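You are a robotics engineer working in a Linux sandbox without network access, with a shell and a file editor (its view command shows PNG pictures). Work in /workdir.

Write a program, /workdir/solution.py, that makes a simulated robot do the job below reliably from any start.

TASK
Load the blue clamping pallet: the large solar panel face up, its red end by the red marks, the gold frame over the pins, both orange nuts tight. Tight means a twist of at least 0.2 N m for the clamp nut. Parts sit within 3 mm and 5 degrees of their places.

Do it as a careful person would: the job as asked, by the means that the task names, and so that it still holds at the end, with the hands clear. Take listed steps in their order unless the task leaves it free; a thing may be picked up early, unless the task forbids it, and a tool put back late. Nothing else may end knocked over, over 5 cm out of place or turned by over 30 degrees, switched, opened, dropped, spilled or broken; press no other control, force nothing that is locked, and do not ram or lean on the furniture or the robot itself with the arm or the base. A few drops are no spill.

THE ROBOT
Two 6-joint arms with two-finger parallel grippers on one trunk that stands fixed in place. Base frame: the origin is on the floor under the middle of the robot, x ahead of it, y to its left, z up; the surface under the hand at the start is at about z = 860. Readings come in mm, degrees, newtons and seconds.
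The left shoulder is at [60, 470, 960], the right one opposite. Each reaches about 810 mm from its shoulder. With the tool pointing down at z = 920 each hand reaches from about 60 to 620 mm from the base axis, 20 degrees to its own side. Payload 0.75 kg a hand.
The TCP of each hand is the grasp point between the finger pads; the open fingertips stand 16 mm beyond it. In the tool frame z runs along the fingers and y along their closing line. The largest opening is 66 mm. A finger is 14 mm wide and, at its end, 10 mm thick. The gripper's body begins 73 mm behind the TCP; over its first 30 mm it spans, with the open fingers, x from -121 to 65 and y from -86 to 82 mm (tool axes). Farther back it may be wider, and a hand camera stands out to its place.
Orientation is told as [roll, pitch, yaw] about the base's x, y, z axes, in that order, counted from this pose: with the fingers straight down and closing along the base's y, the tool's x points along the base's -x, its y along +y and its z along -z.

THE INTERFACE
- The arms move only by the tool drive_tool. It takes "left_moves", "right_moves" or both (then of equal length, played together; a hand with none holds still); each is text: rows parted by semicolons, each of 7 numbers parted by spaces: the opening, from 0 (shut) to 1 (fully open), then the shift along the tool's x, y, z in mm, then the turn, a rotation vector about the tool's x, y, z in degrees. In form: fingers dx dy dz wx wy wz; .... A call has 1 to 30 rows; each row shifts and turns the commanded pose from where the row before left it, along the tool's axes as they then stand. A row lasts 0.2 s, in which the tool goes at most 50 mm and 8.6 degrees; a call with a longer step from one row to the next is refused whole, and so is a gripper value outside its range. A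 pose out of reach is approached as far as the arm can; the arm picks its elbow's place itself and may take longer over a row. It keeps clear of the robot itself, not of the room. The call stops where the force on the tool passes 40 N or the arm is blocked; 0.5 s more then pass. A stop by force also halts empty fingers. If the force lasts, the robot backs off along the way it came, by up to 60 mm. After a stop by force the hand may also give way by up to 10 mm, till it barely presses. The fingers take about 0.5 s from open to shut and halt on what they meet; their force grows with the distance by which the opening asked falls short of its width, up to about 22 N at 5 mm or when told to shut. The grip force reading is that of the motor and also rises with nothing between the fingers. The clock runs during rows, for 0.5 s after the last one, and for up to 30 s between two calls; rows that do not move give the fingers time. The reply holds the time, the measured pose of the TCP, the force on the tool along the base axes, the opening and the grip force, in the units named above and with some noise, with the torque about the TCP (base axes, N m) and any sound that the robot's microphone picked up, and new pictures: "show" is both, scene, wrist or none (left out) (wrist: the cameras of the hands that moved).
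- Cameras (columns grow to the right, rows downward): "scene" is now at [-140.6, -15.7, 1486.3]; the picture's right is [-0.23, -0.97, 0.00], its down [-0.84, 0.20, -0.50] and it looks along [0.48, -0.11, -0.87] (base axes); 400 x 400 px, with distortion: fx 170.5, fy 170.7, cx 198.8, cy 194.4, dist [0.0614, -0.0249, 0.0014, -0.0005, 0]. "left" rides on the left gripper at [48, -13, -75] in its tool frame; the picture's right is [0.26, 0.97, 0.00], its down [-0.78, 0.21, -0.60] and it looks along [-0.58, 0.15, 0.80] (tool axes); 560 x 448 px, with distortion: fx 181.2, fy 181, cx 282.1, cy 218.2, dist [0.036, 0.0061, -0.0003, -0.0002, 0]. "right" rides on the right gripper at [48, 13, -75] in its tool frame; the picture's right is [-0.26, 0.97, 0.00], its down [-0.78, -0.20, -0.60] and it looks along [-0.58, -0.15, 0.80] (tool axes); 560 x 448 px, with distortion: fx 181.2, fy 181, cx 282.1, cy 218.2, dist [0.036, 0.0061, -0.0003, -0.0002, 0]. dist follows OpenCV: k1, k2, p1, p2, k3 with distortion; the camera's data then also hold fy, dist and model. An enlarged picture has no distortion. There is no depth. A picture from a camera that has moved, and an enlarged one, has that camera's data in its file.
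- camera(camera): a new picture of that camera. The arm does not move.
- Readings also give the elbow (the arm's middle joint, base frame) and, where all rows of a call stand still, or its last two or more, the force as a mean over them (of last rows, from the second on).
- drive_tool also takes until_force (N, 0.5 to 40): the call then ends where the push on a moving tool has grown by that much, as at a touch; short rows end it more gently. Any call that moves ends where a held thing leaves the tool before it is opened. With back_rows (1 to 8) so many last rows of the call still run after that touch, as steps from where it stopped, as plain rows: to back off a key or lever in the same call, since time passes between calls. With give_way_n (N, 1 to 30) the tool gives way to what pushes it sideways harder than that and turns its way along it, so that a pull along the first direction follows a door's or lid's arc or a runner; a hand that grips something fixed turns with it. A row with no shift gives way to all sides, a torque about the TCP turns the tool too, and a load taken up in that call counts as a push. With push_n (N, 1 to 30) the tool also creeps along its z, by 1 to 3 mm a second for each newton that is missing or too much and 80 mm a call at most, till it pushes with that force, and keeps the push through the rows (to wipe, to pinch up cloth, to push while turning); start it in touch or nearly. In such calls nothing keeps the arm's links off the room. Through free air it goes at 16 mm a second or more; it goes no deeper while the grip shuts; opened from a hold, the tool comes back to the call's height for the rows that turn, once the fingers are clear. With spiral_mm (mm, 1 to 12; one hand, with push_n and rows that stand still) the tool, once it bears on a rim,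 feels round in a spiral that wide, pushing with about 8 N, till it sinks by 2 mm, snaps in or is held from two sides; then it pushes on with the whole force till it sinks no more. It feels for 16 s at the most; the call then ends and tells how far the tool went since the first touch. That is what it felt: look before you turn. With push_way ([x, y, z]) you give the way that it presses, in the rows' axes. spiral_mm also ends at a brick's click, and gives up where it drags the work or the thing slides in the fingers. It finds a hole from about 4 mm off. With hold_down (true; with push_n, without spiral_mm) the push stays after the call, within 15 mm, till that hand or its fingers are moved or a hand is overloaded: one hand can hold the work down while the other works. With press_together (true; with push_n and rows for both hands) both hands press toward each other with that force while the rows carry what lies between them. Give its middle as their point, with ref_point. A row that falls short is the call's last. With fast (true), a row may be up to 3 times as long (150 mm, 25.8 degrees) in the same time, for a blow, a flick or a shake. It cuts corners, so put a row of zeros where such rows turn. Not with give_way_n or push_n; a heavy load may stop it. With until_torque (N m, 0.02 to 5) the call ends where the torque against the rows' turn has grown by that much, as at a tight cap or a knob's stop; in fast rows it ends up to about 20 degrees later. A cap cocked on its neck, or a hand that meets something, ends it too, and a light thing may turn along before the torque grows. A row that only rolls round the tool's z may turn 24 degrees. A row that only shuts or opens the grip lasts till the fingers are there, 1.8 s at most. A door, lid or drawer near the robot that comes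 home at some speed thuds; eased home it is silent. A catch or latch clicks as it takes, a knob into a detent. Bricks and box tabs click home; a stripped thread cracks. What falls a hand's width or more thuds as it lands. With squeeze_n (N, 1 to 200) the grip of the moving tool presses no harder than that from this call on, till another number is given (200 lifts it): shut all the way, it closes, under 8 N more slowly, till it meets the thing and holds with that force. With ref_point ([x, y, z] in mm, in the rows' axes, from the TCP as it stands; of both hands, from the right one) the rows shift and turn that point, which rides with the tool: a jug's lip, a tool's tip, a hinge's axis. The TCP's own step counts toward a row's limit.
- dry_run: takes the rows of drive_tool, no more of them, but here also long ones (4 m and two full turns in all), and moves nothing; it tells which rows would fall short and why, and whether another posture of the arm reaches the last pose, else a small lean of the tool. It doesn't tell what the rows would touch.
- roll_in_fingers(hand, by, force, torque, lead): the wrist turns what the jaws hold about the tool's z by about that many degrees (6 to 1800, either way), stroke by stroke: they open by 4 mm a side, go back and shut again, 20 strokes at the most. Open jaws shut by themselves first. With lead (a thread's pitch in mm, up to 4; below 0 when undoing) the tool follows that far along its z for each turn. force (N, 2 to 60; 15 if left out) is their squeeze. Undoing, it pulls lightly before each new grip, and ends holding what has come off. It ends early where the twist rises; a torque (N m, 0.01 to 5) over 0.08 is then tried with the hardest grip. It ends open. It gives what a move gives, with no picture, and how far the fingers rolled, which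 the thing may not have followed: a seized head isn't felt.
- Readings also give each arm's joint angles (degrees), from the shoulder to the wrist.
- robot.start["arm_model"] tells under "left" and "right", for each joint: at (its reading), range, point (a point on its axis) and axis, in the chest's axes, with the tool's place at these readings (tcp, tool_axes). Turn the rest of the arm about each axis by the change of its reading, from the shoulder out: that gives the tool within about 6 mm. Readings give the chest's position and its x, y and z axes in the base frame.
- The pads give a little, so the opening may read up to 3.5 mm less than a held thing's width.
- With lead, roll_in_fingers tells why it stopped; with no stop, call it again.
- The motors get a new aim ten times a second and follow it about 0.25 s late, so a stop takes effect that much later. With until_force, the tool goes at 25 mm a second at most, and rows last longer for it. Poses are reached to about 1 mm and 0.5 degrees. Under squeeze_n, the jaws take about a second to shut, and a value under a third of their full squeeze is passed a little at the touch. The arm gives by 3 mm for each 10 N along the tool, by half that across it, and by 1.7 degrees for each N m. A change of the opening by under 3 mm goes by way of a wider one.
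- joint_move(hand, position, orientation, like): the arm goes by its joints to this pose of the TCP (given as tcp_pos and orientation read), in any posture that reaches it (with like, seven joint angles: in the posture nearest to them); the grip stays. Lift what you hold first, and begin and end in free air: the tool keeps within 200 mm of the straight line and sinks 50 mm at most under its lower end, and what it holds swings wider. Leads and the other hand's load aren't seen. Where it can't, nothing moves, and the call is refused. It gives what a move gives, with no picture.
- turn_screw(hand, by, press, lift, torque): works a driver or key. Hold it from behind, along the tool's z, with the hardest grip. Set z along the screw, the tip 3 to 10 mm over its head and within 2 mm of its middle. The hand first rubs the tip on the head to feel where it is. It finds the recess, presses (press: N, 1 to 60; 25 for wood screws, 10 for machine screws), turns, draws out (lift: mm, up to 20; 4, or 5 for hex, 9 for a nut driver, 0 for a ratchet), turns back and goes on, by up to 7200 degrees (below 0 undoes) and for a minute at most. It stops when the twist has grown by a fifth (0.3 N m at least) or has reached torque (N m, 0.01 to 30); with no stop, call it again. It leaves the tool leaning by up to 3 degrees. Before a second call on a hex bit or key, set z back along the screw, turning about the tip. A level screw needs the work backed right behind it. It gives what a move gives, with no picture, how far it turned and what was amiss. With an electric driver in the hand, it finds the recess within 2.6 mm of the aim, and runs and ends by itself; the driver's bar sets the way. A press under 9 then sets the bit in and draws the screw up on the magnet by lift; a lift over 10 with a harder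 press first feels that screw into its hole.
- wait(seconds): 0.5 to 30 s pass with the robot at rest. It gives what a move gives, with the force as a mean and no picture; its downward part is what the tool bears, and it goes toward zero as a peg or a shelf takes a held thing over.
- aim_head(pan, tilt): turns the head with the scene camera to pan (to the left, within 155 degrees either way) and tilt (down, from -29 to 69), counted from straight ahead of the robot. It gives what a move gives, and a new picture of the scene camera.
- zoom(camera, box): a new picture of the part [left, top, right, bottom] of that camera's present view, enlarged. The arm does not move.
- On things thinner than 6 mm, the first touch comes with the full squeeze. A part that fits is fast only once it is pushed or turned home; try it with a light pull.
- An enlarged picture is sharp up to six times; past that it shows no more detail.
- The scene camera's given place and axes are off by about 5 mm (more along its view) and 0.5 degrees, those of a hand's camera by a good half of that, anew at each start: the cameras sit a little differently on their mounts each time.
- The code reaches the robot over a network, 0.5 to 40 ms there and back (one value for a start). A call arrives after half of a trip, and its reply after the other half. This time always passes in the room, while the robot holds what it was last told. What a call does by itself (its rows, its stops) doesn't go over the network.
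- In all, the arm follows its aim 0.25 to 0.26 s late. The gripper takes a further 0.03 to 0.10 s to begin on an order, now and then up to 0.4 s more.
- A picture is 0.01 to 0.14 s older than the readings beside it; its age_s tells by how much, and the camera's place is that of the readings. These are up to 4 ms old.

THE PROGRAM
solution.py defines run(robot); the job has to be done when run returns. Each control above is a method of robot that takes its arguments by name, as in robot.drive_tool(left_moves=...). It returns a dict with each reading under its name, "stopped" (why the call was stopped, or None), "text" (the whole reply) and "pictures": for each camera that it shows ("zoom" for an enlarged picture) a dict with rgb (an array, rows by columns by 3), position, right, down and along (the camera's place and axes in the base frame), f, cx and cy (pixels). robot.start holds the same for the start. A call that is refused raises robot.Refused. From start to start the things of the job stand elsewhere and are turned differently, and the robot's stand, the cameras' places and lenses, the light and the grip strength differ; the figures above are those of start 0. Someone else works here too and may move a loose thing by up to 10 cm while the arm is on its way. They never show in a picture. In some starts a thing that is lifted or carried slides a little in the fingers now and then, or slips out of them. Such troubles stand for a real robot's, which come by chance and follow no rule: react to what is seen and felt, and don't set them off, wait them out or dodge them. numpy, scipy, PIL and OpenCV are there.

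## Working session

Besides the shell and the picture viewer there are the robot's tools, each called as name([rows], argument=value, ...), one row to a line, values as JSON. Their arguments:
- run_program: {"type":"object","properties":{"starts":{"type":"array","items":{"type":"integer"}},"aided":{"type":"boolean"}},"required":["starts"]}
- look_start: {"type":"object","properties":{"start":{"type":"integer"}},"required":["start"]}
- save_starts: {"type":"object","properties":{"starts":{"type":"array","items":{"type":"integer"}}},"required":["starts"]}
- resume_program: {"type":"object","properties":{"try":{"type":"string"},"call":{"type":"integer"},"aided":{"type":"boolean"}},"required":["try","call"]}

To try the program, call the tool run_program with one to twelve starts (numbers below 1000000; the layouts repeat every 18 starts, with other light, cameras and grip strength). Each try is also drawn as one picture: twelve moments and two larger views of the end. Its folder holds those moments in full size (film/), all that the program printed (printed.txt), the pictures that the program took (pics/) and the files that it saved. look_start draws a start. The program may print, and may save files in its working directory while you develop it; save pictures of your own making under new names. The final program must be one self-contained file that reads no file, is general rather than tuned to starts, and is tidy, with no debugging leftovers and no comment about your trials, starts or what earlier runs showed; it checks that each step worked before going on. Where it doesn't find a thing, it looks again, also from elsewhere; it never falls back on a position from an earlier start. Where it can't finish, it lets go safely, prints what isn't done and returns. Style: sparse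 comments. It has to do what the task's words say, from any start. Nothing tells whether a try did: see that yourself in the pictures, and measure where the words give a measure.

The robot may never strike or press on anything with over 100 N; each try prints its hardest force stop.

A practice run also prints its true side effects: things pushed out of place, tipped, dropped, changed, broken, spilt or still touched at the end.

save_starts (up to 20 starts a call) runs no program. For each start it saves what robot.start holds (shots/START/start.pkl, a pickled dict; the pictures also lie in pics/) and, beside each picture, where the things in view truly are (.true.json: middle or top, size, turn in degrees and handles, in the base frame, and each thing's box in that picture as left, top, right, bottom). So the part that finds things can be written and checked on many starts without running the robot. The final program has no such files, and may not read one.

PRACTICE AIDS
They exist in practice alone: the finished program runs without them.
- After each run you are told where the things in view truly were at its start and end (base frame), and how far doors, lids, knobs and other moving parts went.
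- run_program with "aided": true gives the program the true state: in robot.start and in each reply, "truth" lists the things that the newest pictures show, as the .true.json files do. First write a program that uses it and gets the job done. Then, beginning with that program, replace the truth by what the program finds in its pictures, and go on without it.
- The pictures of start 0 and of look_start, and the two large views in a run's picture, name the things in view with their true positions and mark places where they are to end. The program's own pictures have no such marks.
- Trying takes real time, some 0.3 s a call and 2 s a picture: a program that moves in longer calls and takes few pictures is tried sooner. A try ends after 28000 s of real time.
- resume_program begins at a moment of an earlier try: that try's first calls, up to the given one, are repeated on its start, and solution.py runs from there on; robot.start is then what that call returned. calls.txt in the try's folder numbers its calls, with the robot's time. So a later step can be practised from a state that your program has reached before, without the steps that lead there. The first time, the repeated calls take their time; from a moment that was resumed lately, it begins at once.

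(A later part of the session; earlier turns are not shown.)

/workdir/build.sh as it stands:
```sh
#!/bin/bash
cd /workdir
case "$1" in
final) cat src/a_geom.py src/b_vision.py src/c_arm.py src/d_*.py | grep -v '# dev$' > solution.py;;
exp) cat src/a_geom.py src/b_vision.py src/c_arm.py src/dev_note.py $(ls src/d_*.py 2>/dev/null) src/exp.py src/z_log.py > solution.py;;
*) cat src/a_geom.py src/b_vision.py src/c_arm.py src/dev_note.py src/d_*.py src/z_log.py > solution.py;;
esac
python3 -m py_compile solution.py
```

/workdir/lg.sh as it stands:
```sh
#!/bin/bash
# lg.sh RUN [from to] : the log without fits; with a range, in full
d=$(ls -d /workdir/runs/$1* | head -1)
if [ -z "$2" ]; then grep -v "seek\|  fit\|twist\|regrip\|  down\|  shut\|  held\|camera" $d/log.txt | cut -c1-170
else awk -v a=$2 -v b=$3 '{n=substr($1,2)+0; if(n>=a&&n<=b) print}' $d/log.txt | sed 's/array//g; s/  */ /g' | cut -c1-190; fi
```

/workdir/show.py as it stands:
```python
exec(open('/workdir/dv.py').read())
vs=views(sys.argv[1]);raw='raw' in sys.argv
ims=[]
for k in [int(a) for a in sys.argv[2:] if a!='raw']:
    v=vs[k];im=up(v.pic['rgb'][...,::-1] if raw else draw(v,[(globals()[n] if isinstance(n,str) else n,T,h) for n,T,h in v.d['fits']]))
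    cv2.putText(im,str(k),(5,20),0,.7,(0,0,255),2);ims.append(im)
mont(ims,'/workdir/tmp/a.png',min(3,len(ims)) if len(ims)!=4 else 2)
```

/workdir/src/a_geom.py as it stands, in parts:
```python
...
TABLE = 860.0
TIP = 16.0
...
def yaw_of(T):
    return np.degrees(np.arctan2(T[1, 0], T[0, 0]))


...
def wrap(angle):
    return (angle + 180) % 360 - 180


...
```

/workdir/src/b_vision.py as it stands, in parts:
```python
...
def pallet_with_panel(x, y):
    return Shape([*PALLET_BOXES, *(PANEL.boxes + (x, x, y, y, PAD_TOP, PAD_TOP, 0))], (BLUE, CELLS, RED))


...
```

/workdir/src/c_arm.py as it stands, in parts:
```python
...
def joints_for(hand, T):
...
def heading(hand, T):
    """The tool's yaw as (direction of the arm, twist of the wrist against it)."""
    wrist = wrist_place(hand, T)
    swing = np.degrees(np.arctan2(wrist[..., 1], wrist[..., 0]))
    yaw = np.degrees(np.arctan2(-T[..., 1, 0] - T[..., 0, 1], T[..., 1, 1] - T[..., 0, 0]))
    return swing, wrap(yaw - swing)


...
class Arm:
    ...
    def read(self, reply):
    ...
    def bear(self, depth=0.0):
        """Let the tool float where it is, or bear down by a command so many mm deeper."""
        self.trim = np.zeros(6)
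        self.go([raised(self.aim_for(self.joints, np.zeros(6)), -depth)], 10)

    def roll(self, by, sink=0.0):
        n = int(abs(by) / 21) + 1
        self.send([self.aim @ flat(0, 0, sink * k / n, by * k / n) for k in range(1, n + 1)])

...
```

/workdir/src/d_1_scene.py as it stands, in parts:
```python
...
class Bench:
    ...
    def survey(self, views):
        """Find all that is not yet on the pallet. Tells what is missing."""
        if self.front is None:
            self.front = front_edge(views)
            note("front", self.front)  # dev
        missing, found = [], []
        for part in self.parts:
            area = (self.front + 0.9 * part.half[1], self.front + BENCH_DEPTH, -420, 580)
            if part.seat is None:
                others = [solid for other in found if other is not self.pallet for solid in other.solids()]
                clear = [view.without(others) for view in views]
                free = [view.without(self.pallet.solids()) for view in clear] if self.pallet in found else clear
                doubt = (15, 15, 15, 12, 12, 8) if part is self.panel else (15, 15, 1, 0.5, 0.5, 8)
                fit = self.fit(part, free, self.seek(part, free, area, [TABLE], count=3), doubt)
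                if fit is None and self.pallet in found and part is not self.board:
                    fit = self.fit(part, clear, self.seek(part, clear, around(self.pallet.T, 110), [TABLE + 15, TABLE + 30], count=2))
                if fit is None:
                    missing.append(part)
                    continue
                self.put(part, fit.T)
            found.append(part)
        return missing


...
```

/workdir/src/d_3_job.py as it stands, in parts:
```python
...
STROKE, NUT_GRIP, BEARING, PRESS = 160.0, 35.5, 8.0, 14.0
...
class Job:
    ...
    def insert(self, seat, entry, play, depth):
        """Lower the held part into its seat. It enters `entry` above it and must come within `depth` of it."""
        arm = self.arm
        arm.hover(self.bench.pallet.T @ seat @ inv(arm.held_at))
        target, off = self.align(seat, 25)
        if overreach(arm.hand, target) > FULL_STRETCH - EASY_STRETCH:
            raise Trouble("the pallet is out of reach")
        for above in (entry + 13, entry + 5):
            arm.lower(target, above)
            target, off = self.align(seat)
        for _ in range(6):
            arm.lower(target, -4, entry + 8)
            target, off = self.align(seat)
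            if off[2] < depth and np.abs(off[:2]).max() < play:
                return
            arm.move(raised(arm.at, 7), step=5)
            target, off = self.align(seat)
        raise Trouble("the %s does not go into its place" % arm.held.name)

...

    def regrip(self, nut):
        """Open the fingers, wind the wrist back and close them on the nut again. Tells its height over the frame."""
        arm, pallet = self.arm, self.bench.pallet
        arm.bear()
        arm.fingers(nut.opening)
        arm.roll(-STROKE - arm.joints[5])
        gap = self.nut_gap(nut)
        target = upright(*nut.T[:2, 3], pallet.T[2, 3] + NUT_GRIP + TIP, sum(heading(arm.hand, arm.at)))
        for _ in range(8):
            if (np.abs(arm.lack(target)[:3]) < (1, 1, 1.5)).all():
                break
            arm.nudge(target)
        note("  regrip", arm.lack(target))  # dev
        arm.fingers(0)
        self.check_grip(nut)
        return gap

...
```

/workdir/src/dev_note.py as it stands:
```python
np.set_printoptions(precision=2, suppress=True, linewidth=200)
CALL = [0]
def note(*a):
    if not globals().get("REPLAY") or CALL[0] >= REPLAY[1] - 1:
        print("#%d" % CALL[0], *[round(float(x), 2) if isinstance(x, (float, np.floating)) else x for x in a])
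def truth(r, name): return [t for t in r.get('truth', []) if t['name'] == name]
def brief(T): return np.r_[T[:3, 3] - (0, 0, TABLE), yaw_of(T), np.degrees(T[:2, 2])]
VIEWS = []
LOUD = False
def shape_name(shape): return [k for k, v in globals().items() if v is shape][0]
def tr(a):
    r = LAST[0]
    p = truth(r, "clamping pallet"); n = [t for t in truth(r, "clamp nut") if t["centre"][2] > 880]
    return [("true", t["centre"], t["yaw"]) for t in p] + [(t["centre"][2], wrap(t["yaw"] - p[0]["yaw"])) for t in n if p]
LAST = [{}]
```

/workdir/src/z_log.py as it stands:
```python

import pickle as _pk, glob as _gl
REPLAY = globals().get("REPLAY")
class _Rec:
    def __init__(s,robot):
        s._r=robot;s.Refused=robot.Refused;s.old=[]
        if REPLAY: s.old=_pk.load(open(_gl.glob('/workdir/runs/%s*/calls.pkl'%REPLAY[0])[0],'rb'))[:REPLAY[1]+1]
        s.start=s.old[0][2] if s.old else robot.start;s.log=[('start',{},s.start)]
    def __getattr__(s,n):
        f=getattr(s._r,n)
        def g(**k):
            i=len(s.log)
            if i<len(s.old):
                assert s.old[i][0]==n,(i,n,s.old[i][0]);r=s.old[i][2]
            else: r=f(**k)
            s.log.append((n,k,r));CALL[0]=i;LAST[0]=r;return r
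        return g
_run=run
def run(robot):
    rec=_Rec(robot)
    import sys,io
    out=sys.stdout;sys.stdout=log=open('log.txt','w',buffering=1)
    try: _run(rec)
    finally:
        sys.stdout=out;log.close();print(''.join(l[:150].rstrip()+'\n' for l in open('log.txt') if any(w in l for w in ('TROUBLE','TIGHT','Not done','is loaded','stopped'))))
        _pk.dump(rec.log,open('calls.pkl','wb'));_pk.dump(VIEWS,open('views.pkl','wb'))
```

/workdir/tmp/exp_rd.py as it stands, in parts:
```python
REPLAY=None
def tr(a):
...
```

```bash
cd /workdir && python3 - <<'E'
s=open('src/dev_note.py').read()
s=s.replace('''def shape_name(shape): return [k for k, v in globals().items() if v is shape][0]''','''def shape_name(shape): return ([k for k, v in globals().items() if v is shape] + ["pallet_with_panel(%.2f,%.2f)" % tuple(shape.boxes[-1, :4].reshape(2, 2).mean(1) - (36.2, 0)) if len(shape.boxes) > 9 and shape.boxes[-1, 0] > 0 else "pallet_with_panel(%.2f,%.2f)" % tuple(shape.boxes[-1, :4].reshape(2, 2).mean(1) + (36.2, 0))])[0]''')
open('src/dev_note.py','w').write(s)
s=open('src/z_log.py').read()
s=s.replace("    finally:\n","    except Exception:\n        import traceback;print(traceback.format_exc());print('TROUBLE CRASH',traceback.format_exc()[-120:].replace(chr(10),' '))\n    finally:\n")
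open('src/z_log.py','w').write(s)
s=open('show.py').read().replace("globals()[n] if isinstance(n,str) else n","eval(n)");open('show.py','w').write(s)
E
./build.sh; ./lg.sh 032_start5; ./lg.sh 032_start0 | grep USE;  ./lg.sh 032_start13 | grep USE
```

```text
#10 front 231.0
#16 USE right [ 0.    0.17 -0.3  -0.74 -1.11  0.3 ] [0.31 0.46 0.79 0.19 0.41 0.5 ] [ 339.92   38.47    0.42 -115.28    0.22   -0.11]
#20 TAKE panel right 18 [-16.     0.     2.39  31.26  -0.   177.27]
#41 stopped right stopped in row 5 (right hand): the held thing left the tool; the commanded pose is now the measured one [ 344.73 -204.24  937.45] [-0.9  0.4 -0.2]
#41 TROUBLE the right arm was stopped: stopped in row 5 (right hand): the held thing left the tool; the commanded pose is now the measured one
#52 USE right [ 0.    0.14 -0.32 -0.83 -1.11  0.35] [0.31 0.46 0.79 0.16 0.39 0.5 ] [ 338.98   37.91    0.08 -115.32    0.15   -0.09]
#56 PLAN panel 1047.46 [87.7  32.32]
#56 SHIFT panel right 3 [ 343.4  -204.57  119.06] [ 296.   -234.57   99.06]
#56 TAKE panel right 3 [-27.     0.     2.39   0.   -20.     0.  ]
#94 TAKE panel right 37 [  0.     0.     1.22  15.69  -0.   179.32]
#117   off [ 3.63  1.17 35.22 -0.   -0.78 -0.31] [ -9.9 -18.8  -4.2]
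#122   off [ 0.45  0.27 13.9  -0.07  0.31 -0.21] [-1.3 -1.6 -1.5]
#127   off [-1.09  0.67  4.43 -0.23 -1.55  0.22] [6.  9.8 3.6]
#137   off [-0.35 -0.13  0.82  0.05  0.11 -0.01] [3.9 8.  9. ]
#141   SEATED panel [-0.34 -0.19  1.01 -0.02  0.23  0.05]
#16 USE right [ 0.   -0.31  0.39 -0.34  1.01 -2.44] [0.31 0.43 0.63 0.19 0.33 0.46] [353.88 -74.39  -0.14   7.4   -0.25   0.32]
#16 USE right [-0.    0.02 -0.06  0.92 -0.96 -0.94] [0.31 0.44 0.71 0.19 0.38 0.47] [374.48 -18.45  -0.26 -38.62   0.08  -0.  ]
```

run_program(starts=[13,0,5], aided=true)

```text
start 13: the program ran to its end; ended at 955 s after 1050 calls; force stops 0; side effects: none; picture: runs/033_start13/film.png
truly, at the start (base frame, mm): clamping pallet middle [373.0, -23.0, 878.0], turned -39.0 degrees; large solar panel middle [379.0, -253.0, 875.0], turned -50.0 degrees; clamp frame middle [369.0, 163.0, 864.0], turned 166.0 degrees; clamp nut middle [354.0, 253.0, 867.0], turned -78.0 degrees; clamp nut middle [446.0, 257.0, 867.0], turned -7.0 degrees; ribbed parts board middle [394.0, -236.0, 867.0], turned -85.0 degrees; stopper switch middle [575.0, 150.0, 924.0], turned to 0.0 degrees (shut 0.0, open 90.0); emergency stop button middle [575.0, -80.0, 939.0], slid to 0.0 (shut 0.0, open 8.0); belt switch middle [575.0, 205.0, 924.0], turned to 50.0 degrees (shut 0.0, open 100.0); clamp switch middle [575.0, 95.0, 924.0], turned to 0.0 degrees (shut 0.0, open 90.0); main switch middle [575.0, -15.0, 923.0], turned to 90.0 degrees (shut 0.0, open 90.0); wiping sponge middle [550.0, -172.0, 871.0]; reset button middle [575.0, 40.0, 917.0], slid to -0.0 (shut 0.0, open 4.0); ink pad middle [553.0, -250.0, 865.0], turned -90.0 degrees; rubber stamp middle [555.0, -312.0, 890.0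], turned -2.0 degrees
truly, at the end (base frame, mm): clamping pallet middle [371.0, -12.0, 878.0], turned -36.0 degrees; large solar panel middle [371.0, -13.0, 880.0], turned -36.0 degrees; clamp frame middle [371.0, -11.0, 885.0], turned -36.0 degrees; clamp nut middle [420.0, -48.0, 896.0], turned 95.0 degrees; clamp nut middle [322.0, 24.0, 896.0], turned -92.0 degrees; ribbed parts board middle [394.0, -236.0, 867.0], turned -85.0 degrees; rubber stamp middle [555.0, -312.0, 890.0], turned -2.0 degrees; ink pad middle [553.0, -250.0, 865.0], turned -90.0 degrees; belt switch middle [575.0, 205.0, 924.0], turned to 50.0 degrees (shut 0.0, open 100.0); wiping sponge middle [550.0, -172.0, 871.0]; stopper switch middle [575.0, 150.0, 924.0], turned to 0.0 degrees (shut 0.0, open 90.0)
truly, parts that move: stopper switch turns from 0 (shut) to 90 (open) degrees: 0 at the start, 0 to 0 on the way, 0 at the end; emergency stop button slides from 0 (shut) to 8 (open) mm: 0 at the start, 0 to 0 on the way, 0 at the end; belt switch turns from 0 (shut) to 100 (open) degrees: 50 at the start, 50 to 50 on the way, 50 at the end; clamp switch turns from 0 (shut) to 90 (open) degrees: 0 at the start, 0 to 0 on the way, 0 at the end; main switch turns from 0 (shut) to 90 (open) degrees: 90 at the start, 90 to 90 on the way, 90 at the end; reset button slides from 0 (shut) to 4 (open) mm: -0 at the start, -0 to -0 on the way, -0 at the end; test button slides from 0 (shut) to 4 (open) mm: -0 at the start, -0 to -0 on the way, -0 at the end
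#132 TROUBLE the frame does not go into its place
#398 TIGHT 0.17 0.05
#413 TIGHT 0.0 0.05
#438 TIGHT 0.12 0.05
#454 TIGHT 0.08 0.05
#472 TIGHT 0.13 0.05
#488 TIGHT 0.18 0.05
#508 TIGHT 0.21 0.05
#525 TIGHT 0.11 0.05
#530 TROUBLE the nut does not come tight
#576 TIGHT 0.21 0.05
#589 TIGHT 0.09 0.05
#611 TIGHT 0.24 0.05
#629 TIGHT 0.24 0.05
#646 TIGHT 0.25 0.05
#662 TIGHT 0.32 0.05
#814 TIGHT 0.09 0.05
#840 TIGHT 0.12 0.05
#862 TIGHT 0.13 0.05
#888 TIGHT 0.17 0.05
#909 TIGHT 0.19 0.05
#914 TROUBLE the nut does not come tight
#972 TIGHT 0.21 0.05
#995 TIGHT 0.25 0.05
#1016 TIGHT 0.3 0.05
The pallet is loaded and both nuts are tight.

start 0: the program ran to its end; ended at 876 s after 935 calls; force stops 0; side effects: none; picture: runs/033_start0/film.png
truly, at the start (base frame, mm): clamping pallet middle [358.0, -75.0, 878.0], turned 7.0 degrees; large solar panel middle [311.0, -206.0, 875.0], turned -82.0 degrees; clamp frame middle [420.0, 52.0, 864.0], turned -8.0 degrees; clamp nut middle [450.0, 145.0, 867.0], turned 6.0 degrees; clamp nut middle [434.0, 196.0, 867.0], turned -55.0 degrees; ribbed parts board middle [338.0, -259.0, 867.0], turned -92.0 degrees; emergency stop button middle [575.0, -130.0, 939.0], slid to 0.0 (shut 0.0, open 8.0); wiping sponge middle [550.0, -222.0, 871.0]; main switch middle [575.0, -65.0, 923.0], turned to 90.0 degrees (shut 0.0, open 90.0); ink pad middle [553.0, -300.0, 865.0], turned -90.0 degrees; reset button middle [575.0, -10.0, 917.0], slid to -0.0 (shut 0.0, open 4.0); belt switch middle [575.0, 155.0, 924.0], turned to 50.0 degrees (shut 0.0, open 100.0); stopper switch middle [575.0, 100.0, 924.0], turned to 0.0 degrees (shut 0.0, open 90.0); rubber stamp middle [555.0, -362.0, 890.0], turned -2.0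 degrees; clamp switch middle [575.0, 45.0, 924.0], turned to 0.0 degrees (shut 0.0, open 90.0); antistatic brush middle [692.0, -222.0, 869.0], turned 10.0 degrees
truly, at the end (base frame, mm): clamping pallet middle [362.0, -77.0, 878.0], turned 14.0 degrees; large solar panel middle [362.0, -78.0, 879.0], turned 14.0 degrees; clamp frame middle [362.0, -77.0, 885.0], turned 13.0 degrees; clamp nut middle [421.0, -63.0, 896.0], turned -34.0 degrees; clamp nut middle [302.0, -92.0, 896.0], turned -147.0 degrees; ribbed parts board middle [338.0, -259.0, 867.0], turned -92.0 degrees; rubber stamp middle [555.0, -362.0, 890.0], turned -2.0 degrees; ink pad middle [553.0, -300.0, 865.0], turned -90.0 degrees; wiping sponge middle [550.0, -222.0, 871.0]; belt switch middle [575.0, 155.0, 924.0], turned to 50.0 degrees (shut 0.0, open 100.0); emergency stop button middle [575.0, -130.0, 939.0], slid to 0.0 (shut 0.0, open 8.0); pass bin middle [680.0, -315.0, 877.0], turned -90.0 degrees
truly, parts that move: emergency stop button slides from 0 (shut) to 8 (open) mm: 0 at the start, 0 to 0 on the way, 0 at the end; main switch turns from 0 (shut) to 90 (open) degrees: 90 at the start, 90 to 90 on the way, 90 at the end; reset button slides from 0 (shut) to 4 (open) mm: -0 at the start, -0 to -0 on the way, -0 at the end; belt switch turns from 0 (shut) to 100 (open) degrees: 50 at the start, 50 to 50 on the way, 50 at the end; stopper switch turns from 0 (shut) to 90 (open) degrees: 0 at the start, 0 to 0 on the way, 0 at the end; clamp switch turns from 0 (shut) to 90 (open) degrees: 0 at the start, 0 to 0 on the way, 0 at the end; supplies cupboard door turns from 0 (shut) to 110 (open) degrees: 0 at the start, 0 to 0 on the way, 0 at the end; test button slides from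 0 (shut) to 4 (open) mm: -0 at the start, -0 to -0 on the way, -0 at the end
#365 TIGHT 0.11 0.04
#388 TIGHT 0.1 0.04
#404 TIGHT 0.11 0.04
#423 TIGHT 0.16 0.04
#428 TROUBLE the nut does not come tight
#487 TIGHT 0.32 0.04
#617 TIGHT 0.13 0.05
#641 TIGHT 0.14 0.05
#664 TIGHT 0.18 0.05
#689 TIGHT 0.19 0.05
#694 TROUBLE the nut does not come tight
#748 TIGHT 0.21 0.05
#775 TIGHT 0.23 0.05
#795 TIGHT 0.22 0.05
#818 TIGHT 0.27 0.05
#823 TROUBLE the nut does not come tight
#876 TIGHT 0.29 0.05
The pallet is loaded and both nuts are tight.

start 5: the program ran to its end; ended at 813 s after 911 calls; force stops 0; side effects: none; picture: runs/033_start5/film.png
truly, at the start (base frame, mm): clamping pallet middle [332.0, 39.0, 878.0], turned -114.0 degrees; large solar panel middle [338.0, -197.0, 869.0], turned 114.0 degrees; clamp frame middle [425.0, 211.0, 864.0], turned 174.0 degrees; clamp nut middle [287.0, 230.0, 867.0], turned 169.0 degrees; clamp nut middle [333.0, 290.0, 867.0], turned 87.0 degrees; belt switch middle [575.0, 255.0, 924.0], turned to 50.0 degrees (shut 0.0, open 100.0); stopper switch middle [575.0, 200.0, 924.0], turned to 0.0 degrees (shut 0.0, open 90.0); clamp switch middle [575.0, 145.0, 924.0], turned to 0.0 degrees (shut 0.0, open 90.0); ribbed parts board middle [393.0, -202.0, 867.0], turned -78.0 degrees; emergency stop button middle [575.0, -30.0, 939.0], slid to 0.0 (shut 0.0, open 8.0); reset button middle [575.0, 90.0, 917.0], slid to -0.0 (shut 0.0, open 4.0); main switch middle [575.0, 35.0, 923.0], turned to 90.0 degrees (shut 0.0, open 90.0); wiping sponge middle [550.0, -122.0, 871.0]; ink pad middle [553.0, -200.0, 865.0], turned -90.0 degrees; rubber stamp middle [555.0, -262.0, 890.0], turned -2.0 degrees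; test button middle [771.0, 215.0, 905.0], slid to -0.0 (shut 0.0, open 4.0)
truly, at the end (base frame, mm): clamping pallet middle [329.0, 43.0, 878.0], turned -119.0 degrees; large solar panel middle [329.0, 43.0, 879.0], turned -119.0 degrees; clamp frame middle [329.0, 43.0, 885.0], turned -119.0 degrees; clamp nut middle [299.0, -10.0, 896.0], turned 131.0 degrees; clamp nut middle [359.0, 97.0, 896.0], turned 133.0 degrees; ribbed parts board middle [394.0, -202.0, 867.0], turned -78.0 degrees; belt switch middle [575.0, 255.0, 924.0], turned to 50.0 degrees (shut 0.0, open 100.0); rubber stamp middle [555.0, -262.0, 890.0], turned -2.0 degrees; stopper switch middle [575.0, 200.0, 924.0], turned to 0.0 degrees (shut 0.0, open 90.0); ink pad middle [553.0, -200.0, 865.0], turned -90.0 degrees; clamp switch middle [575.0, 145.0, 924.0], turned to 0.0 degrees (shut 0.0, open 90.0)
truly, parts that move: belt switch turns from 0 (shut) to 100 (open) degrees: 50 at the start, 50 to 50 on the way, 50 at the end; stopper switch turns from 0 (shut) to 90 (open) degrees: 0 at the start, 0 to 0 on the way, 0 at the end; clamp switch turns from 0 (shut) to 90 (open) degrees: 0 at the start, 0 to 0 on the way, 0 at the end; emergency stop button slides from 0 (shut) to 8 (open) mm: 0 at the start, 0 to 0 on the way, 0 at the end; reset button slides from 0 (shut) to 4 (open) mm: -0 at the start, -0 to -0 on the way, -0 at the end; main switch turns from 0 (shut) to 90 (open) degrees: 90 at the start, 90 to 90 on the way, 90 at the end; test button slides from 0 (shut) to 4 (open) mm: -0 at the start, -0 to -0 on the way, -0 at the end; supplies cupboard door turns from 0 (shut) to 110 (open) degrees: 0 at the start, 0 to 0 on the way, 0 at the end
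#291 TIGHT 0.3 0.03
#494 TIGHT 0.13 0.03
#519 TIGHT 0.13 0.03
#542 TIGHT 0.15 0.03
#567 TIGHT 0.18 0.03
#572 TROUBLE the nut does not come tight
#629 TIGHT 0.2 0.03
#653 TIGHT 0.25 0.03
#672 TIGHT 0.23 0.03
#697 TIGHT 0.25 0.03
#702 TROUBLE the nut does not come tight
#755 TIGHT 0.27 0.03
#775 TIGHT 0.25 0.03
#792 TIGHT 0.2 0.03
#810 TIGHT 0.26 0.03
#815 TROUBLE the nut does not come tight
#860 TIGHT 0.25 0.03
#879 TIGHT 0.28 0.03
The pallet is loaded and both nuts are tight.
```

```bash
cd /workdir && ./lg.sh 033_start0 340 490 | grep -v "seek\|  fit\|down\|shut" | cut -c1-150; ./lg.sh 033_start5 262 296 | grep -v "seek\|  fit" | cut -c1-150
```

```text
#343 fit pallet 73 331 0.85 [342.09 101.82 -0.64 -84.28 -0.85 -0.22] [0.16 0.12 0.21 0.26 0.18 0.11]
#344 fit nut 74 117 0.82 [347.8 41.62 28.43 -0. 0.13 -0.87] [0.11 0.13 0.28 0.2 0.2 0.2 ]
#344 nut at 60.4 0.12 29.21 [342.09 101.82 -0.64 -84.28 -0.85 -0.22] ('true', [348.0, 107.0, 878.0], -83.0) (896.0, 0.0)
#349 regrip [-0.32 -0.09 -0.04 0. 0.12 -0.14]
#354 twist 0.12 [ 1.7 -3.5 14.2] 24.2 4.08
#355 twist 0.01 [-4.6 5.3 4.9] 24.2 4.09
#356 twist 0.04 [ 1.6 -3.7 12. ] 24.6 3.58
#357 twist 0.05 [-7.7 11.4 6.7] 24.0 3.08
#358 twist 0.12 [-2.1 -0.6 10. ] 23.9 2.7
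#359 twist 0.03 [-8.2 9.7 8.6] 23.8 2.7
#360 twist 0.04 [-2.9 3.1 12.4] 23.7 1.8
#361 twist 0.03 [-6.4 7.3 11.7] 23.7 1.29
#362 twist -0.02 [-4.2 4.3 12.3] 23.8 1.3
#363 twist 0.15 [-4.8 2.1 14.7] 23.8 1.3
#364 twist 0.13 [ 0.4 -5.7 20.1] 23.8 1.21
#365 twist 0.06 [-1.2 -4.5 15.9] 23.8 -0.21
#365 TIGHT 0.11 0.04
#369 fit pallet 75 310 0.84 [345.28 100.81 -0.89 -85.71 -0.94 -0.27] [0.16 0.13 0.22 0.28 0.19 0.12]
#370 fit nut 76 112 0.78 [349.27 40.43 28.35 -0. 0.2 -0.96] [0.1 0.13 0.26 0.2 0.2 0.2 ]
#370 nut at 60.41 -0.04 29.45 [345.28 100.81 -0.89 -85.71 -0.94 -0.27] ('true', [351.0, 105.0, 878.0], -84.0) (895.0, -20.0)
#373 regrip [-0.69 -0.15 -1.3 0. 0.12 -0.21]
#378 twist 0.1 [-1.1 -0.5 9.5] 23.7 4.06
#379 twist 0.08 [ 1.6 -2.2 8.3] 23.7 4.47
#380 twist 0.04 [ 3.4 -7.7 15.5] 23.7 4.26
#381 twist 0.05 [-7.7 8.1 5. ] 23.7 3.73
#382 twist 0.15 [-5.1 4.5 7.8] 23.7 3.34
#383 twist 0.09 [-6.3 4.9 11. ] 23.8 3.34
#384 twist 0.07 [-6.2 6.6 10.1] 23.8 2.44
#385 twist 0.08 [ 0.7 -3.1 15.6] 24.1 1.95
#386 twist -0.01 [-6.1 5.1 10.3] 24.1 0.53
#387 twist -0.06 [-2.3 4.4 9.9] 24.4 0.14
#388 twist -0.07 [-1.6 -1.5 13.3] 24.4 -1.28
#388 TIGHT 0.1 0.04
#392 fit pallet 77 302 0.84 [348.04 100.74 -0.17 -87.22 -0.97 -0.19] [0.16 0.13 0.22 0.27 0.19 0.11]
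#393 fit nut 78 110 0.77 [350.52 40.35 28.44 0. 0.14 -0.98] [0.12 0.16 0.29 0.2 0.2 0.2 ]
#393 nut at 60.37 0.04 28.77 [348.04 100.74 -0.17 -87.22 -0.97 -0.19] ('true', [353.0, 105.0, 878.0], -85.0) (895.0, -38.0)
#394 regrip [ 0.56 -0.63 -0.19 -0.06 -0.16 -0.42]
#401 twist 0.04 [-5.2 3.2 10.7] 24.0 1.4
#402 twist 0.19 [ 3.3 -4.6 11.6] 24.1 0.89
#403 twist -0.09 [ 7.1 -10.4 15. ] 24.1 0.67
#404 twist 0.22 [ 5.5 -8.9 12.6] 24.1 -0.47
#404 TIGHT 0.11 0.04
#408 fit pallet 79 308 0.86 [350.73 99.92 -0.11 -90.06 -0.92 -0.08] [0.15 0.13 0.22 0.26 0.18 0.11]
#409 fit nut 80 103 0.72 [349.88 39.34 29.19 -0. 0.08 -0.92] [0.1 0.11 0.24 0.2 0.2 0.2 ]
#409 nut at 60.54 -0.32 29.39 [350.73 99.92 -0.11 -90.06 -0.92 -0.08] ('true', [356.0, 105.0, 878.0], -88.0) (895.0, -48.0)
#412 regrip [-0.39 -0.18 -0.5 -0.11 -0.08 -0.03]
#416 twist -0.12 [-1.6 1.1 4.1] 24.5 4.16
#417 twist 0.02 [ 3.4 -6.7 6.1] 24.4 3.65
#418 twist 0.08 [ 1.5 -6.2 13.7] 23.9 3.15
#419 twist 0.02 [ 4.3 -11.5 14.7] 23.8 2.02
#420 twist 0.0 [-0.2 -3.2 4.2] 23.8 1.5
#421 twist 0.08 [ 1.1 -3.4 12.7] 23.9 0.99
#422 twist 0.2 [ 1.1 -3.8 8.8] 24.1 1.0
#423 twist 0.2 [-0.6 -2.4 12.2] 24.2 -0.03
#423 TIGHT 0.16 0.04
#426 fit pallet 81 352 0.75 [354.89 100.05 -0.23 -93.11 -0.44 -0.25] [0.17 0.12 0.18 0.29 0.17 0.09]
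#427 fit nut 82 111 0.77 [351.1 39.33 28.57 0. 0.28 -0.43] [0.07 0.16 0.26 0.2 0.2 0.2 ]
#427 nut at 60.7 -0.28 29.1 [354.89 100.05 -0.23 -93.11 -0.44 -0.25] ('true', [360.0, 104.0, 878.0], -91.0) (895.0, -52.0)
#428 TROUBLE the nut does not come tight
#436 fit pallet 82 815 0.9 [358.71 97.1 0.02 -91.71 -0.29 0.21] [0.34 0.75 0.9 0.3 0.44 0.35]
#436 fit nut 82 234 1.0 [431.31 187.72 -0.07 0.03 0.05 -0.02] [0.96 0.39 0.99 0.5 0.5 8. ]
#436 fit board 82 328 0.92 [ 334.03 -262.63 1.11 88.12 -1.22 0.23] [0.35 0.65 0.89 0.25 0.29 0.24]
#438 fit pallet 83 395 0.99 [350.8 98.94 1.04 -92.84 0.66 -1.38] [0.29 0.21 0.36 0.29 0.38 0.15]
#439 fit pallet 84 426 0.84 [349.45 101.48 0.81 -92.93 0.54 -1.19] [0.2 0.15 0.25 0.2 0.26 0.11]
#439 USE left [-0.01 -1.03 1.27 -1.97 0.06 3.11] [0.33 0.26 0.4 0.12 0.23 0.38] [348.95 101.61 0.54 -93.04 0.5 -1.09]
#439 TAKE nut left 0 [0. 0. 5. 0. 0. 0.]
#441 fit nut 85 143 0.99 [350.62 38.75 28.41 -93.04 0.49 -1.09] [0.16 0.1 0.37 0.2 0.2 0.2 ]
#442 fit nut 86 142 0.99 [350.63 39.04 28.21 -93.04 0.49 -1.09] [0.17 0.1 0.39 0.2 0.2 0.2 ]
#446 fit nut 87 138 0.96 [350.4 38.94 28.25 -93.04 0.49 -1.09] [0.14 0.09 0.32 0.2 0.2 0.2 ]
#460 fit nut 88 90 0.88 [351.18 38.21 27.09 -93.04 0.49 -1.09] [0.18 0.09 0.32 0.2 0.2 0.2 ]
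#466 fit pallet 89 219 0.64 [360.84 100.07 -0.83 -98.18 -0.04 -0.27] [0.14 0.17 0.25 0.33 0.18 0.13]
#467 fit nut 90 112 0.78 [351.54 40.47 27.29 -98.18 -0.04 -0.26] [0.16 0.15 0.3 0.2 0.2 0.2 ]
#467 nut at 60.18 -0.71 28.4 [360.84 100.07 -0.83 -98.18 -0.04 -0.27] ('true', [367.0, 104.0, 878.0], -96.0) (895.0, -52.0)
#473 regrip [ 0.66 0.05 -1.01 0.23 0.19 0.1 ]
#478 twist 0.28 [-2.4 1. 6.5] 24.0 6.0
#479 twist 0.26 [-1.8 0.8 8.7] 24.3 4.61
#480 twist 0.14 [ 1.3 -4.9 13.4] 24.4 4.12
#481 twist 0.14 [ 3.1 -9.8 13.2] 24.6 4.03
#482 twist 0.13 [-2.7 1.2 6.7] 23.7 3.12
#483 twist 0.12 [-2.3 0.9 7.7] 23.8 3.12
#484 twist 0.22 [ 5.1 -8.4 15.9] 23.7 2.63
#485 twist 0.35 [ 0. -1.2 10.1] 23.7 2.1
#486 twist 0.37 [ 2.4 -5.4 13.7] 23.7 2.13
#487 twist 0.24 [-6. 6.5 7.4] 24.1 1.62
#487 TIGHT 0.32 0.04
#490 fit pallet 91 393 0.8 [ 366.44 96.95 -0.99 -102.92 0.2 -0.36] [0.16 0.1 0.18 0.25 0.16 0.1 ]
#269 fit pallet 58 186 0.61 [ 341.41 33.61 0.43 -113.58 -0.73 0.15] [0.15 0.2 0.31 0.38 0.28 0.18]
#270 fit nut 59 97 0.67 [316.55 -20.91 27.18 -0. 0.15 -0.73] [0.08 0.14 0.24 0.2 0.2 0.2 ]
#270 nut at 59.84 -0.62 26.91 [ 341.41 33.61 0.43 -113.58 -0.73 0.15] ('true', [334.0, 30.0, 878.0], -115.0) (896.0, -93.0)
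#272 regrip [ 0.21 0.4 -1.21 0.06 0.18 -0.19]
#279 twist 0.17 [1.3 0.1 9.7] 24.2 5.44
#280 twist 0.13 [ 5.7 -9.5 14.4] 24.1 4.34
#281 twist 0.13 [ 4.2 -9. 10.8] 24.2 3.83
#282 twist 0.04 [ 6. -8.9 13.4] 24.1 2.8
#283 twist 0.11 [-1. 1.6 5.8] 23.7 2.27
#284 twist 0.2 [ 3.1 -6.9 12.2] 23.7 2.28
#285 twist 0.26 [ 3.4 -6.4 12.3] 23.9 2.28
#286 twist 0.28 [ 4.2 -8.2 13.6] 23.8 2.29
#287 twist 0.28 [ 4.1 -8.3 14.7] 23.8 1.77
#288 twist 0.33 [ 3.1 -5.5 11.3] 23.9 1.77
#289 twist 0.17 [ 3.7 -9.9 14.4] 24.2 0.73
#290 twist 0.23 [-3.8 3.2 6.8] 24.3 0.73
#291 twist 0.09 [ 5.5 -12.4 15.5] 24.4 -0.31
#291 TIGHT 0.3 0.03
#294 fit pallet 60 358 0.89 [ 342.7 31.38 1.18 -113.9 -0.38 -0.43] [0.12 0.08 0.15 0.19 0.13 0.08]
#295 fit nut 61 116 0.81 [ 317.84 -23.98 29. -113.9 -0.37 -0.43] [0.17 0.09 0.27 0.2 0.2 0.2 ]
#295 nut at 60.42 -0.21 28.39 [ 342.7 31.38 1.18 -113.9 -0.38 -0.43] ('true', [335.0, 28.0, 878.0], -115.0) (896.0, -109.0)
#296 TAKE nut left 0 [0. 0. 5. 0. 0. 0.]
```

```bash
cd /workdir
python3 - <<'E'
p='src/d_3_job.py';s=open(p).read()
s=s.replace("def regrip(self, nut):","def regrip(self, nut, wrist=-STROKE):").replace("arm.roll(-STROKE - arm.joints[5])\n        gap","arm.roll(wrist - arm.joints[5])\n        gap")
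open(p,'w').write(s)
E
cat > src/exp.py <<'E'
REPLAY=("033_start0",350)
def st(a, tag):
    t0, f0 = a.torque, a.force[2]
    r = a.robot.camera(camera=a.hand)
    p = truth(r, "clamping pallet")[0]; n = min(truth(r, "clamp nut"), key=lambda t: np.hypot(*(t["centre"][:2] - a.at[:2, 3])))
    e6 = wrap(joints_for(a.hand, a.aim)[5] - a.joints[5])
    note(tag, "q6 %.0f T %.2f e6 %.1f fz %.0f w %.1f tip %.1f pal %d rel %d" % (a.joints[5], t0, e6, f0, a.width, a.at[2, 3] - TIP - TABLE - 29, p["yaw"], wrap(n["yaw"] - p["yaw"])))
def tighten(self):
    a = self.arm; nut = [n for n in self.bench.nuts if n.seat is not None and not n.done][0]
    a.bear(BEARING)
    for k in range(10):
        a.roll(5); st(a, "light")
    rel = wrap(sum(heading(a.hand, a.at)) - yaw_of(self.bench.pallet.T))
    wrist = (a.joints[5] + rel - 25 + 160) % 180 - 160
    self.regrip(nut, wrist)
    a.bear(BEARING)
    for k in range(16):
        if a.force[2] < 24: a.roll(0, 3); st(a, "press")
    for k in range(16):
        a.roll(4, np.clip(0.3 * (24 - a.force[2]), -1, 1.5)); st(a, "fwd")
    for k in range(12):
        a.roll(-4); st(a, "back")
    raise SystemExit
Job.tighten = tighten
_r0 = run
def run(robot):
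    try: _r0(robot)
    except SystemExit: pass
E
./build.sh exp
```

```text
(no output)
```

resume_program(try="033_start0", call=350, aided=true)

```text
start 0: the program ran to its end; ended at 580 s after 173 calls; force stops 0; side effects: none; picture: runs/034_start0/film.png
truly, at the start (base frame, mm): clamping pallet middle [358.0, -75.0, 878.0], turned 7.0 degrees; large solar panel middle [311.0, -206.0, 875.0], turned -82.0 degrees; clamp frame middle [420.0, 52.0, 864.0], turned -8.0 degrees; clamp nut middle [450.0, 145.0, 867.0], turned 6.0 degrees; clamp nut middle [434.0, 196.0, 867.0], turned -55.0 degrees; ribbed parts board middle [338.0, -259.0, 867.0], turned -92.0 degrees; emergency stop button middle [575.0, -130.0, 939.0], slid to 0.0 (shut 0.0, open 8.0); wiping sponge middle [550.0, -222.0, 871.0]; main switch middle [575.0, -65.0, 923.0], turned to 90.0 degrees (shut 0.0, open 90.0); ink pad middle [553.0, -300.0, 865.0], turned -90.0 degrees; reset button middle [575.0, -10.0, 917.0], slid to -0.0 (shut 0.0, open 4.0); belt switch middle [575.0, 155.0, 924.0], turned to 50.0 degrees (shut 0.0, open 100.0); stopper switch middle [575.0, 100.0, 924.0], turned to 0.0 degrees (shut 0.0, open 90.0); rubber stamp middle [555.0, -362.0, 890.0], turned -2.0 degrees; clamp switch middle [575.0, 45.0, 924.0], turned to 0.0 degrees (shut 0.0, open 90.0); antistatic brush middle [692.0, -222.0, 869.0], turned 10.0 degrees
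truly, at the end (base frame, mm): clamping pallet middle [304.0, 118.0, 878.0], turned -95.0 degrees; large solar panel middle [305.0, 117.0, 879.0], turned -94.0 degrees; clamp frame middle [304.0, 117.0, 885.0], turned -95.0 degrees; clamp nut middle [371.0, 11.0, 867.0], turned 20.0 degrees; clamp nut middle [434.0, 196.0, 867.0], turned -55.0 degrees; ribbed parts board middle [338.0, -259.0, 867.0], turned -92.0 degrees; rubber stamp middle [555.0, -362.0, 890.0], turned -2.0 degrees; ink pad middle [553.0, -300.0, 865.0], turned -90.0 degrees; wiping sponge middle [550.0, -222.0, 871.0]; belt switch middle [575.0, 155.0, 924.0], turned to 50.0 degrees (shut 0.0, open 100.0); emergency stop button middle [575.0, -130.0, 939.0], slid to 0.0 (shut 0.0, open 8.0); pass bin middle [680.0, -315.0, 877.0], turned -90.0 degrees
truly, parts that move: emergency stop button slides from 0 (shut) to 8 (open) mm: 0 at the start, 0 to 0 on the way, 0 at the end; main switch turns from 0 (shut) to 90 (open) degrees: 90 at the start, 90 to 90 on the way, 90 at the end; reset button slides from 0 (shut) to 4 (open) mm: -0 at the start, -0 to -0 on the way, -0 at the end; belt switch turns from 0 (shut) to 100 (open) degrees: 50 at the start, 50 to 50 on the way, 50 at the end; stopper switch turns from 0 (shut) to 90 (open) degrees: 0 at the start, 0 to 0 on the way, 0 at the end; clamp switch turns from 0 (shut) to 90 (open) degrees: 0 at the start, 0 to 0 on the way, 0 at the end; supplies cupboard door turns from 0 (shut) to 110 (open) degrees: 0 at the start, 0 to 0 on the way, 0 at the end; test button slides from 0 (shut) to 4 (open) mm: -0 at the start, -0 to -0 on the way, -0 at the end
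#375 TROUBLE the pallet is not where it was
#388 TROUBLE the nut is not where it was
#401 TROUBLE the nut is not where it was
#414 TROUBLE the nut is not where it was
#427 TROUBLE the nut is not where it was
#440 TROUBLE the nut is not where it was
#453 TROUBLE the nut is not where it was
#466 TROUBLE the nut is not where it was
#479 TROUBLE the nut is not where it was
#492 TROUBLE the nut is not where it was
#505 TROUBLE the nut is not where it was
#518 TROUBLE the nut is not where it was
Not done: nut, nut. Last trouble: the nut is not where it was.
```

```bash
cd /workdir; ./lg.sh 034 | cut -c1-120
```

```text
#353 light q6 -155 T 0.06 e6 -0.0 fz 2 w 0.0 tip -6.1 pal -95 rel 115
#355 light q6 -150 T 0.04 e6 0.2 fz 3 w 0.0 tip -6.1 pal -95 rel 115
#357 light q6 -145 T 0.04 e6 -0.1 fz 2 w 0.0 tip -6.1 pal -95 rel 115
#359 light q6 -140 T 0.04 e6 0.2 fz 1 w 0.0 tip -6.1 pal -95 rel 115
#361 light q6 -135 T 0.06 e6 0.1 fz 1 w 0.0 tip -6.1 pal -95 rel 115
#363 light q6 -130 T 0.06 e6 0.2 fz -0 w 0.0 tip -6.5 pal -95 rel 115
#365 light q6 -125 T 0.03 e6 0.2 fz -0 w 0.0 tip -6.5 pal -95 rel 115
#367 light q6 -120 T 0.03 e6 -0.0 fz -1 w 0.0 tip -6.0 pal -95 rel 115
#369 light q6 -115 T 0.04 e6 0.3 fz 0 w 0.0 tip -6.8 pal -95 rel 115
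#371 light q6 -110 T 0.04 e6 -0.1 fz -1 w 0.0 tip -6.8 pal -95 rel 115
#375 TROUBLE the pallet is not where it was
#386 USE left [-0.01 -0.74  0.74 -1.89  0.49  2.87] [0.33 0.24 0.35 0.12 0.21 0.38] [295.34 114.45   0.53 -96.66  -0.1  
#386 TAKE nut left 0 [0. 0. 5. 0. 0. 0.]
#388 TROUBLE the nut is not where it was
#399 USE left [-0.01 -0.77  0.68 -1.89  0.42  2.9 ] [0.33 0.24 0.33 0.12 0.2  0.38] [295.45 114.11   0.02 -96.74  -0.11 
#399 TAKE nut left 3 [ 0.  0.  5.  0.  0. 30.]
#401 TROUBLE the nut is not where it was
#412 USE left [-0.01 -0.84  0.86 -1.84  0.24  2.92] [0.33 0.24 0.32 0.12 0.19 0.38] [295.14 114.95   0.66 -96.94   0.42 
#412 TAKE nut left 6 [ 0.  0.  5.  0.  0. 60.]
#414 TROUBLE the nut is not where it was
#425 USE left [-0.01 -0.85  0.89 -1.83  0.21  2.93] [0.34 0.24 0.32 0.12 0.18 0.38] [295.75 114.5    0.29 -96.64  -0.21 
#425 TAKE nut left 9 [ 0.  0.  5.  0.  0. 90.]
#427 TROUBLE the nut is not where it was
#438 USE left [-0.01 -0.89  0.89 -1.82  0.17  2.93] [0.34 0.24 0.32 0.12 0.17 0.38] [295.59 114.2    0.14 -96.72  -0.24 
#438 TAKE nut left 12 [  0.   0.   5.   0.   0. 120.]
#440 TROUBLE the nut is not where it was
#451 USE left [-0.01 -0.91  0.87 -1.82  0.17  2.93] [0.35 0.24 0.32 0.12 0.17 0.38] [295.29 114.63  -0.14 -96.85  -0.2  
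#451 TAKE nut left 15 [  0.   0.   5.   0.   0. 150.]
#453 TROUBLE the nut is not where it was
#464 USE left [-0.01 -0.92  0.86 -1.81  0.17  2.93] [0.35 0.24 0.32 0.12 0.17 0.39] [296.22 113.96   0.23 -96.76  -0.26 
#464 TAKE nut left 18 [  0.   0.   5.   0.   0. 180.]
#466 TROUBLE the nut is not where it was
#477 USE left [-0.01 -0.9   0.89 -1.81  0.16  2.93] [0.35 0.25 0.32 0.12 0.16 0.39] [296.02 113.79   0.47 -96.75  -0.27 
#477 TAKE nut left 27 [  0.   0.   5.  -0.  -0. -90.]
#479 TROUBLE the nut is not where it was
#490 USE left [-0.01 -0.88  0.9  -1.79  0.16  2.92] [0.36 0.25 0.32 0.12 0.16 0.39] [295.49 113.88   0.63 -96.83  -0.07 
#490 TAKE nut left 30 [  0.   0.   5.   0.   0. -60.]
#492 TROUBLE the nut is not where it was
#503 USE left [-0.01 -0.89  0.9  -1.8   0.15  2.93] [0.36 0.25 0.32 0.12 0.16 0.4 ] [295.99 113.68   0.25 -96.88  -0.35 
#503 TAKE nut left 33 [  0.   0.   5.   0.   0. -30.]
#505 TROUBLE the nut is not where it was
#516 USE left [-0.01 -0.87  0.92 -1.79  0.13  2.93] [0.37 0.25 0.32 0.12 0.16 0.4 ] [295.42 114.08   0.47 -96.88  -0.16 
#516 TAKE nut left 24 [   0.    0.    5.   -0.   -0. -120.]
#518 TROUBLE the nut is not where it was
Not done: nut, nut. Last trouble: the nut is not where it was.
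```

```bash
cd /workdir && python3 - <<'E'
def sub(s,a,b):
    assert s.count(a)==1,(s.count(a),a);return s.replace(a,b)
p='src/d_1_scene.py';s=open(p).read()
s=sub(s,"""            if part.seat is None:
                others =""","""            if part in self.nuts and part.seat is not None and self.pallet in found:
                fit = self.fit(part, views, [part.T], (5, 5, 2, 0.2, 0.2, 0.2))
                if fit is None or np.linalg.norm(fit.T[:3, 3] - part.T[:3, 3]) > 7:
                    part.seat, part.done = None, False
            if part.seat is None:
                others =""")
open(p,'w').write(s)
p='src/exp.py';s=open(p).read()
s=sub(s,'REPLAY=("033_start0",350)','REPLAY=None')
s=sub(s,"    raise SystemExit\n","""    for k in range(4):
        a.roll(20); st(a, "again")
    if any(n.done for n in self.bench.nuts): raise SystemExit
    return 1.0
""")
s=sub(s,"range(10):","range(6):")
open(p,'w').write(s)
E
./build.sh exp
```

```text
(no output)
```

run_program(starts=[0], aided=true)

```text
start 0: the program ran to its end; ended at 1368 s after 1762 calls; force stops 0; side effects: none; picture: runs/035_start0/film.png
truly, at the start (base frame, mm): clamping pallet middle [358.0, -75.0, 878.0], turned 7.0 degrees; large solar panel middle [311.0, -206.0, 875.0], turned -82.0 degrees; clamp frame middle [420.0, 52.0, 864.0], turned -8.0 degrees; clamp nut middle [450.0, 145.0, 867.0], turned 6.0 degrees; clamp nut middle [434.0, 196.0, 867.0], turned -55.0 degrees; ribbed parts board middle [338.0, -259.0, 867.0], turned -92.0 degrees; emergency stop button middle [575.0, -130.0, 939.0], slid to 0.0 (shut 0.0, open 8.0); wiping sponge middle [550.0, -222.0, 871.0]; main switch middle [575.0, -65.0, 923.0], turned to 90.0 degrees (shut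 0.0, open 90.0); ink pad middle [553.0, -300.0, 865.0], turned -90.0 degrees; reset button middle [575.0, -10.0, 917.0], slid to -0.0 (shut 0.0, open 4.0); belt switch middle [575.0, 155.0, 924.0], turned to 50.0 degrees (shut 0.0, open 100.0); stopper switch middle [575.0, 100.0, 924.0], turned to 0.0 degrees (shut 0.0, open 90.0); rubber stamp middle [555.0, -362.0, 890.0], turned -2.0 degrees; clamp switch middle [575.0, 45.0, 924.0], turned to 0.0 degrees (shut 0.0, open 90.0); antistatic brush middle [692.0, -222.0, 869.0], turned 10.0 degrees
truly, at the end (base frame, mm): clamping pallet middle [401.0, -3.0, 878.0], turned -82.0 degrees; large solar panel middle [401.0, -2.0, 879.0], turned -82.0 degrees; clamp frame middle [401.0, -3.0, 885.0], turned -82.0 degrees; clamp nut middle [410.0, -63.0, 896.0], turned -83.0 degrees; clamp nut middle [392.0, 57.0, 896.0], turned 12.0 degrees; ribbed parts board middle [338.0, -259.0, 867.0], turned -92.0 degrees; rubber stamp middle [555.0, -362.0, 890.0], turned -2.0 degrees; ink pad middle [553.0, -300.0, 865.0], turned -90.0 degrees; wiping sponge middle [550.0, -222.0, 871.0]; emergency stop button middle [575.0, -130.0, 939.0], slid to 0.0 (shut 0.0, open 8.0); pass bin middle [680.0, -315.0, 877.0], turned -90.0 degrees
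truly, parts that move: emergency stop button slides from 0 (shut) to 8 (open) mm: 0 at the start, 0 to 0 on the way, 0 at the end; main switch turns from 0 (shut) to 90 (open) degrees: 90 at the start, 90 to 90 on the way, 90 at the end; reset button slides from 0 (shut) to 4 (open) mm: -0 at the start, -0 to -0 on the way, -0 at the end; belt switch turns from 0 (shut) to 100 (open) degrees: 50 at the start, 50 to 50 on the way, 50 at the end; stopper switch turns from 0 (shut) to 90 (open) degrees: 0 at the start, 0 to 0 on the way, 0 at the end; clamp switch turns from 0 (shut) to 90 (open) degrees: 0 at the start, 0 to 0 on the way, 0 at the end; supplies cupboard door turns from 0 (shut) to 110 (open) degrees: 0 at the start, 0 to 0 on the way, 0 at the end; test button slides from 0 (shut) to 4 (open) mm: -0 at the start, -0 to -0 on the way, -0 at the end
 the pallet is not where it was
#678 stopped left stopped in row 1 (left hand): the held thing left the tool; the commanded pose is now the measured one [351.68  28.61 905.34] [  8.
#678 TROUBLE the left arm was stopped: stopped in row 1 (left hand): the held thing left the tool; the commanded pose is now the measured one
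#715 TROUBLE the pallet is not where it was
#856 TIGHT 1.0 0.05
#1135 stopped left stopped in row 1 (left hand): the held thing left the tool; the commanded pose is now the measured one [402.12  80.03 906.45] [-0.8
#1135 TROUBLE the left arm was stopped: stopped in row 1 (left hand): the held thing left the tool; the commanded pose is now the measured one
#1248 stopped left stopped in row 1 (left hand): the held thing left the tool; the commanded pose is now the measured one [417.8   75.49 907.26] [-2.6
#1248 TROUBLE the left arm was stopped: stopped in row 1 (left hand): the held thing left the tool; the commanded pose is now the measured one
#1284 TROUBLE the pallet is not where it was
#1422 stopped left stopped in row 1 (left hand): the held thing left the tool; the commanded pose is now the measured one [358.8   32.98 907.21] [  6.
#1422 TROUBLE the left arm was stopped: stopped in row 1 (left hand): the held thing left the tool; the commanded pose is now the measured one
#1538 stopped left stopped in row 1 (left hand): the held thing left the tool; the commanded pose is now the measured one [368.53  32.08 906.79] [ 5.4
#1538 TROUBLE the left arm was stopped: stopped in row 1 (left hand): the held thing left the tool; the commanded pose is now the measured one
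#1646 stopped left stopped in row 1 (left hand): the held thing left the tool; the commanded pose is now the measured one [378.54  29.34 906.64] [  7.
#1646 TROUBLE the left arm was stopped: stopped in row 1 (left hand): the held thing left the tool; the commanded pose is now the measured one
#1758 stopped left stopped in row 1 (left hand): the held thing left the tool; the commanded pose is now the measured one [386.08  30.35 905.99] [ 6.6
#1758 TROUBLE the left arm was stopped: stopped in row 1 (left hand): the held thing left the tool; the commanded pose is now the measured one
#1759 stopped left stopped in row 1 (left hand): the held thing left the tool; the commanded pose is now the measured one [386.08  30.35 905.99] [ 5.3
Not done: nut. Last trouble: the left arm was stopped: stopped in row 1 (left hand): the held thing left the tool; the commanded pose is now the measu
```

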